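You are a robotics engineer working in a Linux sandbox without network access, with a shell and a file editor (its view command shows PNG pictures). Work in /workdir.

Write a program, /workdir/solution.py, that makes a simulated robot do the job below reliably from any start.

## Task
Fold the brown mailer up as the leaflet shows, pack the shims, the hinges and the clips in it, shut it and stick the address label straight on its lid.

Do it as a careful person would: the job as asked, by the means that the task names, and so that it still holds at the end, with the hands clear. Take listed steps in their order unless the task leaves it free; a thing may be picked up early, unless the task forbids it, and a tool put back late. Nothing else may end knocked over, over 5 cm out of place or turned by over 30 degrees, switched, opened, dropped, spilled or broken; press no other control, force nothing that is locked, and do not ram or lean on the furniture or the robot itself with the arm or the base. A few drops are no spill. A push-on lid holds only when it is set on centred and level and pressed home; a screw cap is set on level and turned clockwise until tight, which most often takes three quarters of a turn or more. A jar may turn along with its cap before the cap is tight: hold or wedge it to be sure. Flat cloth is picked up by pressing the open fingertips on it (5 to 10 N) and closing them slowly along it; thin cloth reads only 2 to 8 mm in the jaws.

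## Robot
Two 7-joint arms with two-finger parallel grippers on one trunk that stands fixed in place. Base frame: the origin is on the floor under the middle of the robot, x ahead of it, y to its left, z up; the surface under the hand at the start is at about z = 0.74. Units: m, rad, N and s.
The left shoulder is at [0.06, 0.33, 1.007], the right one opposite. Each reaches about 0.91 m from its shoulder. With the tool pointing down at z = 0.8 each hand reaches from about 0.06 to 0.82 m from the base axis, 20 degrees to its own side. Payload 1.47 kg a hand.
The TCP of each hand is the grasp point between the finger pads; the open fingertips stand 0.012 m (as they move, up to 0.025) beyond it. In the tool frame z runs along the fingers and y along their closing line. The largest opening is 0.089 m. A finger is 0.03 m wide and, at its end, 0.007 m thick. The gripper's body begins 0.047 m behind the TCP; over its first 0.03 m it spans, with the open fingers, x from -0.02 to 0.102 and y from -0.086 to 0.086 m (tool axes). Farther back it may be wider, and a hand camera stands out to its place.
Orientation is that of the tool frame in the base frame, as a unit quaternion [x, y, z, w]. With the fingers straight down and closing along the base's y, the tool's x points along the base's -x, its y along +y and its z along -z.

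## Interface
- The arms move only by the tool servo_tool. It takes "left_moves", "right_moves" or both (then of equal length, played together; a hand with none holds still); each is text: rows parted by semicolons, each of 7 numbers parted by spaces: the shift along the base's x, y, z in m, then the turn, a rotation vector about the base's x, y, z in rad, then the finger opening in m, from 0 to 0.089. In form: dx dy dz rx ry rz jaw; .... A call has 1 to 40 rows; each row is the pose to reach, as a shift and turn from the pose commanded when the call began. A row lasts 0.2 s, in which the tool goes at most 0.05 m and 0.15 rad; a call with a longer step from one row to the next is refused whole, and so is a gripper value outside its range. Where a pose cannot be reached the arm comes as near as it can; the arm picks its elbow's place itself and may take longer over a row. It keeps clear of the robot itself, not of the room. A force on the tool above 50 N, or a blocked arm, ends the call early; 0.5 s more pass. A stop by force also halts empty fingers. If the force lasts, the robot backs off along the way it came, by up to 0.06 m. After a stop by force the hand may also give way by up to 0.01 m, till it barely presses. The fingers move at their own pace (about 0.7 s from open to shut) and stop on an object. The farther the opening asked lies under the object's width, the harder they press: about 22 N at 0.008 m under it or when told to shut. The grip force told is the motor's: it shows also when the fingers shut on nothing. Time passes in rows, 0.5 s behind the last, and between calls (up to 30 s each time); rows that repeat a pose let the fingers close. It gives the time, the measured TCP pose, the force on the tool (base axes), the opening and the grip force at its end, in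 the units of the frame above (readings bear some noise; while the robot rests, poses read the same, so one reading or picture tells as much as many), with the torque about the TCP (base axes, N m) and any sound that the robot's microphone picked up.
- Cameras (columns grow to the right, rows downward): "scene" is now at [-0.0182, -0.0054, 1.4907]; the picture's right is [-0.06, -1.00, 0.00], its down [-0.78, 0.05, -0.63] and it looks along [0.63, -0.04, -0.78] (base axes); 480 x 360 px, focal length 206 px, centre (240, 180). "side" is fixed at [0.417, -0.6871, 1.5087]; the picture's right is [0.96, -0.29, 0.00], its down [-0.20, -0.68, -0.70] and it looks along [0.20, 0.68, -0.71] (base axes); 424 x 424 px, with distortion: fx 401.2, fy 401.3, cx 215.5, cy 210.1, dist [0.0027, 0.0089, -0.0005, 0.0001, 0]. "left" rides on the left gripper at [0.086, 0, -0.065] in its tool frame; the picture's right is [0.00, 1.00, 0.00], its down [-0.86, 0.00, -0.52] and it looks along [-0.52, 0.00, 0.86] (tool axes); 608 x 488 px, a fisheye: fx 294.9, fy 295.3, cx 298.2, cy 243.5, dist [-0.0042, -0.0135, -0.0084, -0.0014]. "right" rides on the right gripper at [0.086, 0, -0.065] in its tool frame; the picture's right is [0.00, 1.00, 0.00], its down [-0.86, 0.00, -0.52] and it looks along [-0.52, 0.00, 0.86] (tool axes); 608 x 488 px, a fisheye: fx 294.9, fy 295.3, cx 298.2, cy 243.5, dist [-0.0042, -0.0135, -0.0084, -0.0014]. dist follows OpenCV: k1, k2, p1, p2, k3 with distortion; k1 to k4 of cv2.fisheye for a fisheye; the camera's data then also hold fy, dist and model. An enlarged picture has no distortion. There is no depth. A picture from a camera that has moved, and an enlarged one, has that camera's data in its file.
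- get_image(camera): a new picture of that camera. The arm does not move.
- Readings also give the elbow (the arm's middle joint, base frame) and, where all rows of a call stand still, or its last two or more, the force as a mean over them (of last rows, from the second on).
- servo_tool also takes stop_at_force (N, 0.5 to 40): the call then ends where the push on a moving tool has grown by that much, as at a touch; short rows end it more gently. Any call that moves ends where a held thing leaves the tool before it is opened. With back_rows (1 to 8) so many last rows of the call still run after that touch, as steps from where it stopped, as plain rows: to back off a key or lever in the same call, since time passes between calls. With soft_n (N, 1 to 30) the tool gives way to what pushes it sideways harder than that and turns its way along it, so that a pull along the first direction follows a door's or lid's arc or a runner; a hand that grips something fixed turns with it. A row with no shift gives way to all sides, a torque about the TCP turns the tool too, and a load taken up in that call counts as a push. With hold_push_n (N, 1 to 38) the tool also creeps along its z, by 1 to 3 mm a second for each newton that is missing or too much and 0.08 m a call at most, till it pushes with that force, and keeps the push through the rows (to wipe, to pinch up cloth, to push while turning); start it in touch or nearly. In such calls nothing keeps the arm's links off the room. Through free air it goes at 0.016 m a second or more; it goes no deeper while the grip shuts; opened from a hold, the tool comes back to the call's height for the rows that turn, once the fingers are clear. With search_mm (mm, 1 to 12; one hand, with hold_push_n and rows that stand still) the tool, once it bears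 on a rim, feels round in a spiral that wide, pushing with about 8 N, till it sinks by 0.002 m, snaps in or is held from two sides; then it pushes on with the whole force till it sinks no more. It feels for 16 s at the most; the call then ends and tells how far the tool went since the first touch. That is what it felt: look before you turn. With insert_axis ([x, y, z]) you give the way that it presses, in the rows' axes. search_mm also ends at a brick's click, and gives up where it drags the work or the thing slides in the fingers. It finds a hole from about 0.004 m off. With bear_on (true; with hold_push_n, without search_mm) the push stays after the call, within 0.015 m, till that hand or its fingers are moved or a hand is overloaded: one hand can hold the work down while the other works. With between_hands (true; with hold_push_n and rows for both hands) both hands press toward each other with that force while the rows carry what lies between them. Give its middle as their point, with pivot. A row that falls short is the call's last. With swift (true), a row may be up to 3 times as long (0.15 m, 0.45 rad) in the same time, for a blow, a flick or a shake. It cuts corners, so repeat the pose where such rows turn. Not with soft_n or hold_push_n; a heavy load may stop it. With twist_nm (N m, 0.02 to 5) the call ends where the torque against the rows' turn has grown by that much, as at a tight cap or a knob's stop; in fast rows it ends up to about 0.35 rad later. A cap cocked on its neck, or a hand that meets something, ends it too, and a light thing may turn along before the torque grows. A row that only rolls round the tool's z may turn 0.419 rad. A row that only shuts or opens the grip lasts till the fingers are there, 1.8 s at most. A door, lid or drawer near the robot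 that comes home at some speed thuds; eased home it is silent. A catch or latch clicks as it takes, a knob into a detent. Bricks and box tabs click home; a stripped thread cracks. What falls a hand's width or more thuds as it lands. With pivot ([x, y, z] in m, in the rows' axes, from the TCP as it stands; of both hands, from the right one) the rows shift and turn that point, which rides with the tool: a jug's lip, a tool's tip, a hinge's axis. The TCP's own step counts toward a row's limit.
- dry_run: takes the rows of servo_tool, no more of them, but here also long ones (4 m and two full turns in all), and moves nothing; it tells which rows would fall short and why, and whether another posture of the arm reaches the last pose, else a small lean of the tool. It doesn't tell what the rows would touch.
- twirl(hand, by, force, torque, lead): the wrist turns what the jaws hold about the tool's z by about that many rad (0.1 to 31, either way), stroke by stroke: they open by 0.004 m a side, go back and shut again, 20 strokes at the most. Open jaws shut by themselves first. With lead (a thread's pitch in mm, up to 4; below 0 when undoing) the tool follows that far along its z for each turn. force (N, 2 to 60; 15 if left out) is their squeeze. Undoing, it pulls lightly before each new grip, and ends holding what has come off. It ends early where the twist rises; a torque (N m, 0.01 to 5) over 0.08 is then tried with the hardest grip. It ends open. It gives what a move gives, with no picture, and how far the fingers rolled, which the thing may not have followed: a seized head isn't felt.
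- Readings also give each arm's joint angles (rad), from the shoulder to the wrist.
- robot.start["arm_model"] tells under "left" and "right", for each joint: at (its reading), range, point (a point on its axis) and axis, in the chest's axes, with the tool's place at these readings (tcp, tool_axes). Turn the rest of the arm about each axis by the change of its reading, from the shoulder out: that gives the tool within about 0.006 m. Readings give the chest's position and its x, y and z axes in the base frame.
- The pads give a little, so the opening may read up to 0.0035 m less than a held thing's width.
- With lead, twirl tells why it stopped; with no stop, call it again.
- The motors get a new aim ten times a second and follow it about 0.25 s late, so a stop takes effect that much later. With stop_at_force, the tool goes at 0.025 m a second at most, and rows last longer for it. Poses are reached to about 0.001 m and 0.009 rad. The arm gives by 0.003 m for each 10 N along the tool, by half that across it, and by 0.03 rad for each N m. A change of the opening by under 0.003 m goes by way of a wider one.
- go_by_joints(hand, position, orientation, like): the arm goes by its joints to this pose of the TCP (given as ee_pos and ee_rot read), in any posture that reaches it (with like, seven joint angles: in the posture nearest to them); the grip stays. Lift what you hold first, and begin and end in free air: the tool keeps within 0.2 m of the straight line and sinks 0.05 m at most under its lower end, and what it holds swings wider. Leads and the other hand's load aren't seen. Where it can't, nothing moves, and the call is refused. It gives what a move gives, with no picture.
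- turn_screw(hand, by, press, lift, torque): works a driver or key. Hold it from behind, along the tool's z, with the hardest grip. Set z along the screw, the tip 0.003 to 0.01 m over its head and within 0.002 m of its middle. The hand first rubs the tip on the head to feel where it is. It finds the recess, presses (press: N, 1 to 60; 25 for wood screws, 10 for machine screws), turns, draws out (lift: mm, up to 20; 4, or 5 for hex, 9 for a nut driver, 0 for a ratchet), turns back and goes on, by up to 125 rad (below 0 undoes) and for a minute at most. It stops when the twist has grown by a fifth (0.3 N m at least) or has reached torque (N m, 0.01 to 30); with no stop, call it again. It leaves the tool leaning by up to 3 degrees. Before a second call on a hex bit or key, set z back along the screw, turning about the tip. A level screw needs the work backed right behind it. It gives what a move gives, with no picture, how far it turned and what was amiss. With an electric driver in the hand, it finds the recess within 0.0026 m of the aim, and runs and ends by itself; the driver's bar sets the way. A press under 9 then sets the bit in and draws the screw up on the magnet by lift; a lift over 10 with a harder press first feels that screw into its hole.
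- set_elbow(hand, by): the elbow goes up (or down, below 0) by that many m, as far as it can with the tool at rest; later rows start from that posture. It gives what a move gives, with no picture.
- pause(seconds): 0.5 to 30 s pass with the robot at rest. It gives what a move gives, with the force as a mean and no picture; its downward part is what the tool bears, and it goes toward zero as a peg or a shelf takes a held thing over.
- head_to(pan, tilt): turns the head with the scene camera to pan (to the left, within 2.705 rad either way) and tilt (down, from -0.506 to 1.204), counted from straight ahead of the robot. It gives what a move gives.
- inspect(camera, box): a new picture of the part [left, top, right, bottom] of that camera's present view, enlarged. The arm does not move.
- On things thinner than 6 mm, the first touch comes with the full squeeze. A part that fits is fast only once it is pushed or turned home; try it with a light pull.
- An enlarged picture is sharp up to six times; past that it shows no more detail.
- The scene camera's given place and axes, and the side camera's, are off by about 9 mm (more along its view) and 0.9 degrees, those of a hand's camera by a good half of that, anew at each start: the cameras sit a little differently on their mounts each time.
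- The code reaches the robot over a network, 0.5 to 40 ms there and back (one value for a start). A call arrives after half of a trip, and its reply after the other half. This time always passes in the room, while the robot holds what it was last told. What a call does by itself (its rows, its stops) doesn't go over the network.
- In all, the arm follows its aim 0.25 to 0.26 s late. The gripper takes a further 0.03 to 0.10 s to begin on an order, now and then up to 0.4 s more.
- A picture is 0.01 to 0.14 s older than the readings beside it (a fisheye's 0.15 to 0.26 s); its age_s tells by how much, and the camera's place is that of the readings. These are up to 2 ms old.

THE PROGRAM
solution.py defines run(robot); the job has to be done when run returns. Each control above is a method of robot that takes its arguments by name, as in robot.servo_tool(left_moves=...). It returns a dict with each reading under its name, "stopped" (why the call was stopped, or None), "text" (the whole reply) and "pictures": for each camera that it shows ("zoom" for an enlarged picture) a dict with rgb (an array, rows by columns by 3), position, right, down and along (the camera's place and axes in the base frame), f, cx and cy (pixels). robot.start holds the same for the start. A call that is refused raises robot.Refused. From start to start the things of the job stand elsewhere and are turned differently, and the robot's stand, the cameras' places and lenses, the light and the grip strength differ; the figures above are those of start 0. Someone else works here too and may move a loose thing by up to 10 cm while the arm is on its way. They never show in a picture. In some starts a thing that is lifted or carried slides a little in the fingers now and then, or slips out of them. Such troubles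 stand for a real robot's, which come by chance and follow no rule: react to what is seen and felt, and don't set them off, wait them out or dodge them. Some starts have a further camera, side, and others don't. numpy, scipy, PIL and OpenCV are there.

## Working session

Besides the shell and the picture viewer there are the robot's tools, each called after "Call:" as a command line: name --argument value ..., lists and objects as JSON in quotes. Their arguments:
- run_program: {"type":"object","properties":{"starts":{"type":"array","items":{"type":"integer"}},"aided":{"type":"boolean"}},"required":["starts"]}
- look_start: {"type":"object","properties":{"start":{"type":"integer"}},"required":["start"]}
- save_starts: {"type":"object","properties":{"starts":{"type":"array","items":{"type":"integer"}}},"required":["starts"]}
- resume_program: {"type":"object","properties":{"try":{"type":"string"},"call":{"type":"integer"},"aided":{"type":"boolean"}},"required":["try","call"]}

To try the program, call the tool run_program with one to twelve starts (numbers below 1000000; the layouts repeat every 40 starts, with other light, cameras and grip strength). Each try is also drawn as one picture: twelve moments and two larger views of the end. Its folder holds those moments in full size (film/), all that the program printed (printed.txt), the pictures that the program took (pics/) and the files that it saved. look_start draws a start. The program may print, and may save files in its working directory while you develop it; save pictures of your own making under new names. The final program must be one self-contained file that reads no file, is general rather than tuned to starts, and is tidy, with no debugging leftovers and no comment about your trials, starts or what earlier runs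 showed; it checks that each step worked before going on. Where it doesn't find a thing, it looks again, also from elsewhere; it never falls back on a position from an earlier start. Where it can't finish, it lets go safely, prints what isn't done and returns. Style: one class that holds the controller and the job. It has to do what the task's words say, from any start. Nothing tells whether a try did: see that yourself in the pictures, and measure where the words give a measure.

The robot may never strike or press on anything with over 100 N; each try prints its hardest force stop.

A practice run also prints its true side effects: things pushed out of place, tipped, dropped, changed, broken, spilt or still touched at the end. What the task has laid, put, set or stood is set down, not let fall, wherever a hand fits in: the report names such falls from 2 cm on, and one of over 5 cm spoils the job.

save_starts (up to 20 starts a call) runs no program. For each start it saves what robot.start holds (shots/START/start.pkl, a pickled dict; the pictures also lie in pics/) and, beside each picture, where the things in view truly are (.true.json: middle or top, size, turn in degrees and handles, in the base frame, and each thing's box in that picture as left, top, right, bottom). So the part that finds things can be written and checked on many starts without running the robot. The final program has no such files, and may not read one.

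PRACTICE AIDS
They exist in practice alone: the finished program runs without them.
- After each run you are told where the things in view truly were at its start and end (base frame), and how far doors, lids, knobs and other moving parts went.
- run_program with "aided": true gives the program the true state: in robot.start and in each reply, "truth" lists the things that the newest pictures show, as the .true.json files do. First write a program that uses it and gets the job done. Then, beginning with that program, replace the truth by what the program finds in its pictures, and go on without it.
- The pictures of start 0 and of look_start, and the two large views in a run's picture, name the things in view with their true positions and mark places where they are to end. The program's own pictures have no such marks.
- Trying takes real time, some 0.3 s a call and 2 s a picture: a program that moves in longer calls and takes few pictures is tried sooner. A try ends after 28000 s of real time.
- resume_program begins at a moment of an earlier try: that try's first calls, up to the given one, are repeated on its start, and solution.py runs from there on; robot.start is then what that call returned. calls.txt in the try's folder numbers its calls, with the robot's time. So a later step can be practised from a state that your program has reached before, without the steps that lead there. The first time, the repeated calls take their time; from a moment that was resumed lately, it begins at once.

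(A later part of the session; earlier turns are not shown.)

```bash
cd /workdir && cat dev.py e4.py res.py lg.sh build.sh ed.py mont.py
```

```text
class Counted:
    def __init__(s, robot): s.r = robot; s.n = 0; s.start = robot.start; s.Refused = robot.Refused
    def __getattr__(s, k):
        def f(**a):
            s.n += 1
            return getattr(s.r, k)(**a)
        return f


class Dev(Job):
    cams = {}
    def __init__(s, robot):
        Job.__init__(s, Counted(robot)); s.states = {}
    def mark(s, name):
        s.log('## %s call %d' % (name, s.robot.n))
        s.states[name] = dict(n=s.robot.n, clock=s.last['clock'], **{k: __import__('copy').deepcopy(getattr(s, k)) for k in ('at', 'jaw', 'cmd', 'offset', 'pressing', 'todo', 'place')})
    def dump(s):
        import pickle
        view = {k: v for k, v in s.view.items() if k not in ('hue', 'white', 'lit', 'rgb', *SIZE)}
        pickle.dump(dict(mount=s.mount, grey=s.grey, kept=s.kept, states=s.states, view=view, table=s.table, leaflet=s.leaflet), open('kept.pkl', 'wb'))
    def restore(s, blobs):
        import pickle, zlib, base64
        all = [pickle.loads(zlib.decompress(base64.b64decode(b))) for b in blobs]
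        d = min(all, key=lambda d: sum(np.linalg.norm(d['cmd'][h][0] - s.pose(h)[0]) for h in NAME))
        s.robot.n = d.pop('n'); d.pop('clock')
        s.__dict__.update(d); s.frame(s.place); s.view['rgb'] = np.zeros((360, 480, 3))
    def log(s, *a):
        with open('log.txt', 'a') as f: print(*a, file=f)
    def seen(s, thing, place, share):
        n = dict(blank='brown mailer', strips='brown mailer', tray='brown mailer', box='brown mailer', label='address label').get(thing, thing)
        try: t = s.true_place(n); e = '%s err %.1f %.1f %.1f' % (t.round().astype(int).tolist(), *(place - t)[:2], wrap(place[2] - t[2], -90, 180))
        except KeyError: e = str(place.round(1).tolist())
        s.log('   see', thing, '%.2f' % share, e)
    kept = []
    def look(s, *a):
        p = Job.look(s, *a)
        if 'mailer' in s.at:
            s.kept.append(dict({k: v for k, v in p.items() if k not in ('hue', 'white', 'lit')}, truth=s.last.get('truth'), at=dict(s.at), t=s.last['clock']))
        return p
    def heard(s, why, short):
        snd = [l for l in s.last['text'].split('\n') if l.strip() and not l.startswith(('stop', 'clock','left_','right_','chest','head pan','left joints','right joints','truth'))]
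        if snd or why or short: s.log('   !', [x[:60] for x in snd], why[:70], short[60:220])
    stepping = False
    only = ()
    def go(s, moves, **k):
        if s.stepping and len(moves) == 1 and isinstance(list(moves.values())[0], list):
            h = list(moves)[0]
            for w in moves[h]:
                Job.go(s, {h: w}, **k)
                if s.stepping == 2: s.zoom((0,0,50),400)
                Dev.note(s, '  .', h)
        else: return Job.go(s, moves, **k)
    def T(s): return {t['name']: t for t in s.last.get('truth', [])}
    def ang(s):
        out = []
        for n, t in s.T().items():
            if n == 'brown mailer':
                d = s.axes.T @ (1000*np.array(t['centre']) - s.origin)
                out.append('b(%.0f,%.0f y%.0f t%s)' % (*d[:2], wrap(t['yaw'] - s.place[2]), t['tilt']))
            elif 'mailer' in n and abs(t.get('now', 0)) > 2.5 and not (s.only and abs(t['now'] - 90) < 2.5 and 'lid' not in n and 'tuck' not in n):
                out.append(''.join(w[:2] if w in ('inner', 'outer', 'top', 'wing', 'lid', 'tuck') else w[0].upper() for w in n.split()[2:] if w != 'wall') + '=%.0f' % t['now'])
        t = s.T().get('address label')
        if t and s.todo == ['label']: out = out[:1] + ['label', str(np.round(s.axes.T @ (1000*np.array(t['centre']) - s.origin)).astype(int).tolist()), 'y%.0f t%s' % (wrap(t['yaw'] - s.place[2]), t['tilt'])]
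        return ' '.join(out)
    def note(s, t, h=None):
        x = '' if h is None else '%s %s F%s J%s' % (NAME[h][0], ' '.join('%.0f' % v if i > 2 else '%.1f' % v for i, v in enumerate(s.tip(h)[:6])), np.round(s.force(h)).astype(int).tolist(), np.round(s.last[NAME[h] + '_joint angles'][4:], 1).tolist())
        x = x.replace(', ', ',')
        s.log('%s t%.0f' % (t, s.last['clock']), x, s.ang())
    def zoom(s, pt, size, cam='side'):
        if cam not in s.cams: s.cams[cam] = s.robot.start['pictures'].get(cam) or s.robot.get_image(camera=cam)['pictures'][cam]
        d = s.cams[cam]
        q = np.array([d['right'], d['down'], d['along']]) @ (s.point(*pt) / 1000 - np.array(d['position']))
        x, y = d['f']*q[0]/q[2] + d['cx'], d['f']*q[1]/q[2] + d['cy']; w = d['f']*size/2000/q[2]
        s.last = {**s.last, 'truth': s.robot.inspect(camera=cam, box=np.clip([x-w, y-w, x+w, y+w], 0, list(d['rgb'].shape[1::-1])*2).astype(int).tolist()).get('truth', [])}
    def guarded(s, *steps):
        import traceback
        try:
            for f in steps: f()
        except Exception as e:
            s.log([f'{f.name}:{f.lineno}' for f in traceback.extract_tb(e.__traceback__)], repr(e)[:250]); s.note('FAIL', L); s.note('FAIL', R); print('FAIL', s.todo, str(e)[:100])
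        s.dump()
    def true_frame(s):
        T = s.T(); m = T['brown mailer']; c = 1000*np.array(m['centre'][:2]); a = m['yaw']
        K = {'inner wall': 212.5, 'wall top': 173.8, 'outer wall': 134.4}; A = [(0, 0)]; B = [c]
        for h in NAME:
            for k, u in K.items():
                t = T.get('brown mailer %s %s' % (NAME[h], k))
                if t and t['centre'][2] < 0.7435: A.append((h*u, 0)); B.append(1000*np.array(t['centre'][:2]))
        A = np.array(A, float); B = np.array(B)
        if len(A) > 3:
            a0, b0 = A - A.mean(0), B - B.mean(0)
            a = np.degrees(np.arctan2((a0[:, 0]*b0[:, 1] - a0[:, 1]*b0[:, 0]).sum(), (a0*b0).sum()))
            c = B.mean(0) - turned(z=a)[:2, :2] @ A.mean(0)
        s.frame((*c, a))
    def true_place(s, n):
        t = s.T()[n]; return np.array([1000*t['centre'][0], 1000*t['centre'][1], t['yaw']])


def marked(name):
    def f(s, *a):
        s.mark(name + ''.join(NAME[x][0] if x in (L, R) and x is not True else '' for x in a if isinstance(x, int)))
        return getattr(Job, name)(s, *a)
    setattr(Dev, name, f)
for name in ('fold_walls', 'raise_back', 'fold_back_ear', 'raise_front', 'fold_front_ear', 'fold_sides', 'raise_side', 'fold_lid', 'crease_tuck', 'pack', 'close', 'stick_label'): marked(name)


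def run(robot):
    s = Dev(robot); s.only = 1
    s.guarded(s.work)
"""res.py driver.py STAGE RUN... : build solution.py with the states of these runs at that stage embedded"""
import sys, pickle, zlib, base64, subprocess
drv, stage, runs = sys.argv[1], sys.argv[2], sys.argv[3:]
blobs = []
for r in runs:
    k = pickle.load(open('runs/%s/kept.pkl' % r, 'rb'))
    d = dict(k['states'][stage], **{x: k[x] for x in ('mount', 'grey', 'view', 'table', 'leaflet')})
    print(r, 'call', d['n'], 'clock', d['clock'])
    blobs.append(base64.b64encode(zlib.compress(pickle.dumps(d))).decode())
subprocess.run(['./build.sh', drv])
open('solution.py', 'a').write('\nBLOBS = %r\n' % blobs)
#!/bin/bash
# lg.sh RUN [n] [grep]: tail of the logs of a run
for d in runs/$1*; do echo "== $d"; grep -E "${3:-.}" $d/log.txt | tail -${2:-12} | cut -c1-${W:-190}; done
#!/bin/bash
cat ctl.py $(ls see.py move.py 2>/dev/null) fold.py $(ls rest.py 2>/dev/null) dev.py $1 > solution.py
def sub(f,*pairs):
    s=open(f).read()
    for a,b in zip(pairs[::2],pairs[1::2]):
        assert s.count(a)==1,(f,a,s.count(a))
        s=s.replace(a,b)
    open(f,'w').write(s)
def cut(f,a,b,new):
    s=open(f).read(); i=s.index(a); j=s.index(b,i) if b else len(s)
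    open(f,'w').write(s[:i]+new+s[j:])
import sys
from PIL import Image, ImageDraw
def mont(files,out,cols=3,w=None):
    ims=[Image.open(f).convert('RGB') for f in files]
    if w: ims=[i.resize((w,int(i.height*w/i.width)),Image.LANCZOS) for i in ims]
    W=max(i.width for i in ims);H=max(i.height for i in ims)
    cols=min(cols,len(ims))
    M=Image.new('RGB',(W*cols,H*((len(ims)+cols-1)//cols)))
    for k,i in enumerate(ims):
        M.paste(i,((k%cols)*W,(k//cols)*H))
        ImageDraw.Draw(M).text(((k%cols)*W+3,(k//cols)*H+3),files[k].split('/')[-1],fill=(255,255,0))
    M.save(out)
if __name__=='__main__':
    mont(sys.argv[4:],sys.argv[1],int(sys.argv[2]),int(sys.argv[3]) or None)
```

```bash
cd /workdir && cat runs/079_start12/log.txt | cut -c1-200 | grep -v "^   see" | head -170
```

```text
picked shims w53.8 t52 l -1.4 0.7 6.1 -90 -0 -0 F[-1,0,0] J[0.3,0.6,-0.2] b(-11,-401 y177 t0)
set t55 l 0.1 0.4 9.1 -90 0 -0 F[-1,0,-2] J[0.3,0.6,-0.4] b(33,-447 y-177 t0)
picked hinges w50.1 t76 l 1.2 1.9 8.9 -90 0 -0 F[0,1,0] J[0.4,0.9,0.6] b(-254,-149 y148 t0)
   ! [] stopped in row 10 (left hand): the held thing left the tool; the comma 
set t84 l -1.6 -2.1 6.9 -91 -0 -0 F[0,-1,0] J[0.2,0.9,-0.8] b(161,-352 y-132 t0)
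picked hinges w50.5 t101 l 1.1 0.2 7.7 -90 0 0 F[1,0,-2] J[0.4,0.9,0.1] b(-174,-274 y174 t0)
set t107 l -0.2 -1.6 8.2 -90 0 0 F[0,1,-3] J[0.2,0.9,-0.9] b(161,-352 y-132 t0)
picked clips w51.9 t125 l 0.8 -2.9 10.4 -90 0 -0 F[0,0,0] J[0.1,0.5,0.2] b(136,-211 y-172 t0)
set t129 l -0.4 1.4 8.6 -90 0 -0 F[0,-1,0] J[-0.0,0.4,-0.2] b(173,-439 y-177 t0)
notch t146 l -153.5 -73.9 3.2 0 0 -0 F[1,0,-1] J[0.1,0.6,-0.9] b(-1,-1 y0 t0)
slid t149 r -153.7 72.1 0.1 -181 -0 -0 F[-2,0,2] J[0.2,1.2,-1.3] b(4,10 y3 t0)
   ! ['right hand out of reach, approached as far as the arm can: r']  ow 2 (row 2: the arm is stretched; short by 0.018 m and 0.0 rad)
notch t170 l 152.8 -74.2 0.8 -0 0 0 F[0,0,0] J[0.4,1.1,-1.3] b(-0,-0 y0 t0)
slid t178 r 155.4 73.2 0.0 0 0 -0 F[1,0,4] J[-0.5,0.7,0.7] b(1,-3 y-1 t0)
## fold_walls call 138
press t206 r 1.2 108.3 2.7 0 -0 1 F[3,0,30] J[0.0,0.8,0.6] b(0,0 y-0 t0)
touch t213 l -19.6 -127.6 0.1 -176 0 0 F[1,-7,5] J[0.4,0.5,-2.5] b(0,0 y-0 t0)
lift 6.8 t216 l -20.1 -127.1 9.4 -176 -12 -1 F[1,-7,2] J[0.7,0.4,-2.9] b(0,0 y-0 t3)
swung 0.00 t220 l -19.5 -6.1 162.4 -181 -25 14 F[0,-3,3] J[0.6,0.4,-3.0] b(-1,19 y-0 t48) B=48 F=57
press t235 r 209.1 -0.4 5.7 90 -14 0 F[-6,-3,27] J[0.7,0.5,1.2] b(2,-0 y-0 t0)
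## raise_backl call 169
ramp t241 l 58.0 251.8 14.9 -90 -50 -0 F[5,3,1] J[1.3,1.3,-2.0] b(1,1 y0 t1) Lliwi=-3 B=15
hard t247 l 39.6 12.2 36.3 -90 -1 1 F[3,3,35] J[0.3,0.7,-1.2] b(1,2 y-1 t0) B=145 RBE=-14 LBE=-14 F=25
## fold_back_earl call 176
ear t264 l 41.7 37.4 8.8 -90 -0 23 F[0,-1,-2] J[-0.2,0.1,-0.7] b(0,-0 y0 t0) LBE=158 B=59 RBE=-6 F=25
ear rest t266  b(0,-0 y0 t0) RBE=-6 LBE=83
## raise_frontl call 181
hard t278 l -67.8 -6.1 34.9 -180 -1 1 F[6,-10,32] J[-0.3,0.8,-2.2] b(0,2 y-1 t0) RFE=-14 F=146 RBE=-6 B=58 LBE=83
hard t278 l -67.8 -5.0 33.3 -180 -1 2 F[5,-9,32] J[-0.3,0.7,-2.2] b(0,2 y-1 t0) RFE=-22 F=148 RBE=-6 B=58 LBE=83
hard t279 l -68.0 -3.9 31.3 -180 -1 2 F[3,-5,30] J[-0.3,0.7,-2.2] b(0,2 y-1 t0) RFE=-29 F=150 RBE=-6 B=58 LBE=83
## fold_front_earl call 190
ear t291 l 40.2 -29.1 10.6 -180 -18 -5 F[-1,1,0] J[-0.3,0.5,-2.5] b(0,1 y-0 t0) LFE=168 F=77 LBE=83 B=58 RFE=-12 RBE=-6
ear rest t293  b(0,1 y-0 t0) RFE=-12 RBE=-6 LBE=83
   ! [] stopped in row 4 (right hand): the held thing left the tool; the comma 
press t310 l 211.0 0.2 5.9 -90 -15 1 F[3,-1,27] J[-0.3,0.4,-1.3] b(-1,-0 y0 t0) LBE=83
## fold_back_earr call 207
ear t324 r 42.7 36.8 11.7 -90 -0 23 F[0,-2,0] J[-0.2,0.1,-0.7] b(-1,-0 y0 t1) RBE=157 B=56 F=77 RFE=-12
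ear rest t326  b(-1,-0 y0 t0) RBE=83 LBE=83 RFE=-12
stood t333 r 132.2 55.9 135.6 -90 -66 0 F[1,1,0] J[1.3,1.4,-2.5] b(-1,-0 y0 t0) Rliwi=7 LBE=83 RBE=83
stood rest t336  b(-1,-0 y0 t0) LBE=83 RBE=83
## fold_front_earr call 216
ear t343 r 46.2 -32.7 12.0 -180 -18 -5 F[0,1,1] J[-0.3,0.5,-2.5] b(-0,2 y0 t0) RFE=172 F=76 RBE=83 B=76 LBE=83
ear rest t346  b(-0,2 y0 t0) RBE=83 LBE=83
   ! [] stopped in row 4 (left hand): the held thing left the tool; the comman 
## fold_sides call 223
pinch 3.1 t359 l 97.0 -0.7 18.9 -180 -0 6 F[1,1,0] J[-0.8,0.7,-2.1] b(-1,0 y-0 t0) F=76 B=75
square t364 l 96.5 -0.7 4.4 -180 -0 7 F[1,2,21] J[-0.9,0.6,-2.0] b(-1,0 y-0 t0)
## raise_sider call 237
touch t376 r 249.9 -28.3 0.4 -86 -0 -0 F[5,0,2] J[-0.5,0.6,-0.9] b(-0,-0 y0 t0)
lift 4.3 t378 r 249.1 -28.6 10.8 -86 0 -9 F[4,-1,0] J[-0.5,0.8,-1.0] b(-0,-0 y0 t0)
eased t380 l 99.4 -1.3 10.7 -180 0 6 F[3,-1,0] J[-0.9,0.7,-2.1] b(-4,0 y0 t1)
up t382 r 208.1 -30.0 84.9 -91 0 -0 F[3,1,1] J[-0.3,0.8,-1.1] b(-3,1 y-1 t1) Rin=15 Rto=27
half t384 r 101.2 8.7 127.9 -150 -12 5 F[0,0,1] J[0.2,0.6,-2.4] b(-3,-0 y-1 t1) Rin=11 Rto=43 Rou=66
square t389 l 94.8 0.4 4.5 -180 -1 6 F[-8,4,23] J[-0.9,0.6,-2.0] b(-0,3 y0 t0) Rin=9 Rto=38 Rou=70
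turned t390 r 61.7 -0.7 115.6 -180 -18 7 F[1,0,1] J[-0.1,0.4,-2.7] b(-1,2 y0 t0) Rin=8 Rto=36
over t391 r 55.3 1.2 84.7 -180 -18 7 F[2,1,1] J[-0.2,0.4,-2.6] b(-1,3 y0 t0) Rto=66 Rin=15
low w37.0 t393 r 63.8 0.7 11.8 -180 -5 7 F[-1,0,1] J[-0.7,0.5,-2.1] b(-1,3 y0 t0) Rin=61 Rto=97
squeezed w9.3 t395 r 93.8 1.2 11.7 -180 0 7 F[-1,-1,2] J[-0.8,0.6,-2.0] b(-1,3 y0 t0) Rin=110 Rto=70
palm w9.7 c0 t397 r 93.8 1.7 8.4 -180 -0 7 F[-3,0,11] J[-0.9,0.6,-2.0] b(-1,3 y0 t0) Rin=101 Rto=79
   ! ['heard: click, click']  
palm w9.7 c2 t398 r 93.6 1.3 7.6 -180 -0 7 F[-4,1,22] J[-0.9,0.6,-2.0] b(-1,3 y0 t0) Rin=100 Rto=80
palm w9.7 c2 t400 r 93.6 1.2 6.9 -180 -0 7 F[-2,1,27] J[-0.9,0.7,-2.0] b(-1,3 y0 t0) Rin=95 Rto=86
palm w9.7 c2 t401 r 93.6 0.9 6.5 -180 -0 7 F[-1,2,32] J[-0.9,0.7,-2.0] b(-1,3 y0 t0)
rolled t401 r 93.7 0.9 6.6 -180 -0 7 F[-1,-2,12] J[-0.9,0.7,-2.0] b(-1,3 y0 t0)
## raise_sidel call 269
touch t414 l 249.4 -29.1 0.3 -86 0 -0 F[4,0,2] J[-0.6,0.6,-1.0] b(0,0 y1 t0)
lift 4.0 t416 l 247.6 -30.1 11.1 -85 0 -9 F[4,0,0] J[-0.5,0.9,-1.0] b(2,0 y1 t0)
up t419 l 206.9 -28.4 84.0 -91 0 0 F[3,1,0] J[-0.4,0.8,-1.1] b(2,0 y-0 t0) Lin=15 Lto=24
half t422 l 102.8 10.1 128.0 -150 -12 5 F[1,1,0] J[-0.3,0.7,-2.1] b(2,0 y1 t0) Lin=7 Lto=18 Lou=80
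turned t423 l 61.3 1.4 115.6 -180 -18 7 F[1,1,1] J[-0.5,0.6,-2.4] b(2,0 y1 t0) Lin=14 Lto=29
over t424 l 57.0 -0.0 83.5 -180 -18 7 F[1,1,2] J[-0.6,0.5,-2.4] b(2,0 y1 t0) Lto=68 Lin=13
low w36.8 t425 l 64.0 -1.2 11.2 -180 -5 7 F[0,-2,2] J[-0.8,0.6,-2.1] b(2,0 y1 t0) Lin=60 Lto=98
squeezed w9.3 t427 l 94.8 -1.8 13.4 -180 0 7 F[-1,0,-1] J[-0.8,0.6,-2.1] b(0,0 y1 t0) Lin=110 Lto=70
   ! ['heard: click, click']  
palm w9.5 c2 t429 l 94.7 -0.5 8.8 -180 -0 7 F[-4,1,8] J[-0.8,0.6,-2.1] b(0,1 y-0 t0) Lin=100 Lto=80
palm w9.5 c2 t430 l 95.0 -0.7 8.1 -180 -0 7 F[-3,1,18] J[-0.9,0.6,-2.0] b(0,1 y-0 t0) Lin=99 Lto=81
palm w9.5 c2 t432 l 94.7 -1.2 6.5 -180 -0 7 F[0,-2,28] J[-0.9,0.6,-2.0] b(0,1 y-0 t0)
palm w9.5 c2 t432 l 94.6 -1.4 6.3 -180 -0 7 F[-1,-2,30] J[-0.9,0.6,-2.0] b(0,1 y-0 t0)
palm w9.5 c2 t433 l 94.6 -1.5 6.0 -180 -0 7 F[-2,0,36] J[-0.9,0.7,-2.0] b(0,1 y-0 t0)
rolled t434 l 94.7 -1.7 6.1 -180 -0 6 F[1,0,14] J[-0.9,0.7,-2.0] b(0,1 y1 t0) Lto=93
## fold_lid call 292
behind t442 r 131.5 85.8 140.4 -90 -72 -0 F[1,0,0] J[0.3,0.7,-1.9] b(0,1 y1 t0) Lto=93
ploughed t445 r 50.8 19.7 137.6 -90 -72 -0 F[2,0,0] J[0.4,0.5,-1.9] b(0,1 y1 t1) Rliwi=136 Lto=93
squeezed w9.4 t446 r 50.4 44.9 139.7 -90 -72 -0 F[-2,1,-2] J[0.4,0.5,-1.9] b(1,0 y-0 t1) Rliwi=172 Lto=93
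wing t449  b(0,1 y1 t0) Lto=93 Rliwi=89
holding w9.4 t459 r 93.9 -23.0 58.4 -180 0 25 F[0,1,1] J[-0.8,0.2,-1.8] b(-1,-2 y0 t0) Rliwi=89
behind t463 l 128.0 83.9 140.7 -90 -72 -0 F[0,0,0] J[0.4,0.9,-1.9] b(-1,-2 y0 t0) Rliwi=89
ploughed t466 l 53.2 22.4 140.0 -90 -72 -1 F[2,-1,1] J[0.4,0.6,-2.0] b(-2,-1 y-1 t1) Lliwi=142 Rliwi=89
squeezed w8.4 t467 l 52.5 48.3 139.9 -90 -72 -1 F[1,-1,1] J[0.4,0.6,-2.0] b(-2,-2 y-1 t0) Lliwi=172 Rliwi=89
wing t470  b(-2,-2 y0 t0) Rliwi=89 Lliwi=89
## crease_tuckl call 308
tuck w3.1 t475 l 26.8 55.0 215.2 -90 -0 -0 F[0,0,0] J[-0.5,1.4,-0.7] b(-1,-2 y0 t0) Rliwi=89 Lliwi=89
bent t478 l 27.7 146.4 113.7 -90 0 36 F[0,2,3] J[-1.5,0.8,-0.1] b(-2,-4 y0 t0) tuF=119 li=-77 Lliwi=89 Rliwi=89
eased t479 l 27.1 128.0 176.3 -90 -0 20 F[2,2,2] J[-1.0,1.1,-0.5] b(-1,-3 y0 t0) tuF=69 li=-43 Lliwi=89 Rliwi=89
tuck rest t481  b(-2,-2 y0 t0) tuF=59 Rliwi=89 B=85 Lliwi=89
DONE fold t488  b(-1,-2 y1 t0) Lliwi=89 Rto=87 Rliwi=89
## pack call 318
picked shims w54.0 t496 l 1.0 -0.9 6.7 -90 -0 -0 F[0,0,-2] J[-0.8,0.8,0.4] b(-21,-385 y-91 t0) Rto=87 Rliwi=89
   ! [] stopped in row 15 (left hand): the held thing left the tool; the comma 
over box w40.1 t503 l 0.6 2.0 107.2 -90 -0 0 F[1,-1,0] J[-0.8,1.2,-0.5] b(-1,-2 y1 t0) li=-39 B=85 Rto=87 Lliwi=89 Rliwi=89 tuF=59
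set t505 l 0.6 1.2 19.1 -90 -0 0 F[0,0,-1] J[-0.9,1.0,-0.4] b(-1,-2 y1 t0) B=85 Rto=87
packed 0.00 t508 l 0.1 1.0 120.8 -90 -0 0 F[0,0,0] J[-0.8,1.2,-0.5] b(-1,-2 y1 t0) li=-38 Rto=87 Rliwi=89 Lliwi=89 B=85 tuF=59
picked shims w54.0 t527 l -1.2 1.2 7.7 -90 -0 -0 F[-1,0,-1] J[0.4,0.5,-1.4] b(258,-75 y-21 t0) Lliwi=89 B=85 li=-38
over box w54.0 t531 l -0.4 2.2 105.0 -90 0 0 F[0,0,-1] J[0.3,0.9,-1.2] b(-1,-2 y1 t0) li=-38 B=85 Rto=87 Rliwi=89 Lliwi=89
set t533 l 0.6 4.1 25.4 -90 0 0 F[1,0,-2] J[0.4,0.8,-1.2] b(-1,-2 y1 t0) B=85 Rto=87
packed 1.00 t536 l -2.3 5.3 124.2 -90 0 0 F[0,0,0] J[0.3,1.0,-1.1] b(-1,-2 y1 t0) li=-38 Rliwi=89 Lliwi=89 Rto=87 B=85 tuF=59
picked hinges w49.9 t546 l 1.1 0.5 8.1 -90 0 -0 F[1,0,-2] J[0.6,1.0,-1.1] b(77,-346 y-46 t0) Lliwi=89 li=-38 B=85 tuF=59
   ! [] stopped in row 9 (left hand): the held thing left the tool; the comman 
over box w35.4 t552 l 0.5 2.1 108.0 -90 -0 -0 F[0,1,0] J[0.3,1.0,-1.2] b(-1,-2 y1 t0) li=-38 B=85 Rto=87 Lliwi=89 Rliwi=89 tuF=59
set t554 l -1.3 1.6 23.2 -90 -0 -0 F[0,0,0] J[0.4,0.8,-1.2] b(-1,-2 y1 t0) B=85 Rto=87
packed 0.68 t556 l -0.8 4.2 121.1 -90 -0 -0 F[0,0,0] J[0.3,1.0,-1.2] b(-1,-2 y1 t0) li=-38 Rliwi=89 Lliwi=89 Rto=87 B=85 tuF=59
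picked clips w52.1 t566 l -0.4 1.0 7.9 -90 0 0 F[0,-1,0] J[-0.1,0.4,-0.1] b(117,-377 y-91 t0) Lliwi=89 B=85 li=-38
over box w52.1 t573 l -5.2 -2.8 109.4 -90 -0 -0 F[-1,0,-1] J[0.3,1.0,-1.1] b(-1,-2 y1 t0) li=-38 Rto=87 B=85 Rliwi=89 Lliwi=89
set t575 l -0.3 1.1 43.7 -90 -0 -0 F[0,0,-1] J[0.4,0.8,-1.2] b(-1,-2 y1 t0) B=85 Rto=87
packed 0.89 t578 l -1.5 3.9 120.7 -90 -0 -0 F[0,0,0] J[0.3,1.0,-1.2] b(-1,-2 y1 t0) li=-38 Rliwi=89 Rto=87 Lliwi=89 B=85 tuF=59
DONE pack t581  b(-1,-2 y1 t0) Lliwi=89 li=-38 B=85 tuF=59
## close call 375
behind t589 r 30.7 148.9 121.1 -0 -15 -0 F[0,0,-1] J[0.3,1.0,0.3] b(-1,-2 y1 t0) tuF=59 li=-38 Rliwi=89
15 t592 r 31.2 36.4 149.9 0 -15 -0 F[1,0,0] J[0.3,0.9,0.3] b(0,-3 y-0 t0) li=22 tuF=59 Rliwi=88 Rto=87
wings in t594 r 29.5 28.5 120.8 -0 -15 -0 F[0,1,2] J[0.3,0.8,0.3] b(0,-3 y-0 t0) li=29 Rliwi=88 tuF=59 Rto=87
bent t599 l 10.8 -38.0 98.0 -90 -15 55 F[0,0,1] J[-2.3,0.6,1.3] b(-3,-23 y-7 t0) li=15 Rliwi=88 tuF=59 Lliwi=88 Rto=87
tuck in t600 l 11.4 -45.2 88.9 -90 -15 55 F[0,1,0] J[-2.3,0.6,1.4] b(-5,-34 y-10 t0) li=10 Rliwi=88 tuF=59 Lliwi=88 Rto=87
off t601 r 30.3 13.6 96.0 0 -15 -0 F[1,0,-1] J[0.3,0.7,0.3] b(-5,-35 y-10 t0) li=8 Rliwi=88 tuF=59 Rto=87 Lliwi=88
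down t603 r 29.4 -22.2 84.1 0 -15 -0 F[1,3,4] J[0.4,0.6,0.3] b(-15,-64 y-20 t0) li=9 Rliwi=88 Rto=87 tuF=59 Lliwi=88
pressed t604 r 30.0 -23.1 66.8 -0 -15 -0 F[0,1,0] J[0.4,0.6,0.3] b(-16,-67 y-21 t0) li=16 Rliwi=88 tuF=59 Rto=87 Lliwi=88
shut t606  b(-16,-67 y-21 t0) li=6 tuF=59 Rliwi=88 Lliwi=88 Rto=87
['guarded:1208', 'work:1127', 'f:1232', 'close:1113', 'track:579', 'tries:126'] RuntimeError('I cannot see the mailer')
FAIL t614 l 351.5 -132.0 222.8 -90 -0 0 F[-1,0,1] J[-0.5,1.3,-1.2] b(-16,-67 y-21 t0) Rliwi=88 Lliwi=88 Rto=87 tuF=59
FAIL t614 r 349.4 -0.0 219.6 -90 -0 -0 F[0,0,0] J[-0.0,1.1,-1.5] b(-16,-67 y-21 t0) Rliwi=88 Lliwi=88 Rto=87 tuF=59
```

```bash
cd /workdir && tail -32 runs/079_start0/log.txt | cut -c1-200; ls runs | tail -20; nproc; free -g
```

```text
   ! [] stopped in row 4 (right hand): the held thing left the tool; the comma 
   see strips 1.00 [495, -3, -90] err -0.6 -0.7 -0.1
press t267 l 210.5 -0.9 5.7 -90 -15 1 F[0,-3,27] J[-0.3,0.4,-1.2] b(-1,1 y0 t0) LBE=86 RFE=-16
## fold_back_earr call 188
ear t280 r 41.0 38.3 9.7 -90 -0 23 F[0,-1,-1] J[-0.2,0.1,-0.7] b(-1,1 y0 t1) RBE=160 B=60 F=79 RFE=-16
ear rest t282  b(-1,1 y0 t0) RBE=82 RFE=-16 LBE=86
   see strips 0.81 [495, -3, -90] err -0.4 -0.9 -0.2
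stood t289 r 132.7 59.1 133.4 -90 -66 -0 F[1,1,0] J[1.3,1.3,-2.4] b(-1,0 y0 t0) Rliwi=4 LBE=86 RBE=82
stood rest t291  b(-1,0 y0 t0) LBE=86 RBE=82
## fold_front_earr call 197
ear t299 r 43.1 -30.8 9.7 -180 -18 -5 F[-1,2,1] J[-0.3,0.5,-2.5] b(-1,2 y0 t0) RFE=172 F=79 RBE=82 B=77 LBE=86
ear rest t301  b(-1,2 y0 t0) RBE=82
   see strips 0.80 [497, -3, -90] err 0.2 -0.6 -0.1
   ! [] stopped in row 4 (left hand): the held thing left the tool; the comman 
## fold_sides call 204
   see strips 1.00 [497, -3, -90] err -1.1 -0.5 0.2
pinch 3.2 t316 l 95.5 -0.2 20.5 -180 0 6 F[0,-1,0] J[-0.9,0.7,-2.0] b(0,1 y-0 t0) F=78 B=76
square t320 l 97.0 -1.7 7.4 -180 -0 7 F[4,-2,21] J[-0.9,0.7,-2.0] b(-2,0 y-0 t0) F=92
   see strips 0.96 [496, -2, -90] err -1.1 -0.3 0.1
## raise_sider call 218
touch t332 r 249.8 -29.7 0.1 -86 -0 0 F[6,-2,4] J[-0.5,0.6,-1.0] b(-0,1 y-0 t0) F=92 B=92
lift 6.6 t334 r 248.4 -30.1 10.8 -86 0 -9 F[7,-1,1] J[-0.5,0.8,-1.0] b(-0,1 y-0 t0) Rin=4 Rto=4 F=92 B=92
eased t336 l 98.4 -0.8 9.8 -180 0 6 F[3,0,-1] J[-0.9,0.7,-2.0] b(-4,1 y-0 t1) Rin=4 Rto=4
up t338 r 207.3 -29.1 84.4 -91 0 -0 F[1,0,1] J[-0.3,0.8,-1.1] b(-2,1 y-0 t1) Rin=14 Rto=31
half t340 r 102.7 9.3 131.1 -150 -12 5 F[1,0,0] J[0.1,0.6,-2.4] b(-1,0 y-1 t2) Rin=8 Rto=29 Rou=74
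square t343 l 94.2 0.8 5.4 -180 -0 7 F[2,-1,20] J[-0.9,0.7,-2.0] b(-0,3 y-0 t0) Rin=7 Rliwi=-4 Rto=26 F=92 Rou=76
turned t344 r 60.2 0.2 115.9 -180 -18 7 F[2,2,2] J[-0.1,0.5,-2.7] b(-0,3 y-0 t0) Rin=15 Rto=41 Rliwi=-5 Rou=84
over t345 r 53.7 -0.9 83.5 -180 -18 7 F[0,-1,2] J[-0.2,0.4,-2.6] b(-0,3 y-0 t0) Rto=69 Rin=20 Rou=85
   ! [] stopped in row 5 (right hand): the force on the tool passed its limit  
['guarded:1208', 'work:1124', 'f:1232', 'fold_sides:1087', 'roll_in:810', 'go:1182', 'go:224', 'play:261'] RuntimeError('a move was cut short: stopped in row 5 (right hand): the force on the tool pass
FAIL t347 l 95.8 1.5 5.1 -180 0 7 F[2,0,2] J[-0.9,0.7,-2.0] b(-1,5 y1 t0) Rou=80 Rin=22 Rto=79
FAIL t347 r 61.4 3.2 32.6 -180 -6 7 F[3,-2,5] J[-0.6,0.5,-2.2] b(-1,5 y1 t0) Rou=80 Rin=22 Rto=79
074_start31
075_start0
075_start16
075_start31
075_start37
076_start0
076_start12
076_start16
076_start31
076_start37
077_start0
078_start0
078_start12
078_start16
078_start31
078_start37
079_start0
079_start12
079_start31
079_start37
2
               total        used        free      shared  buff/cache   available
Mem:               3           0           3           0           0           3
Swap:              0           0           0
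```

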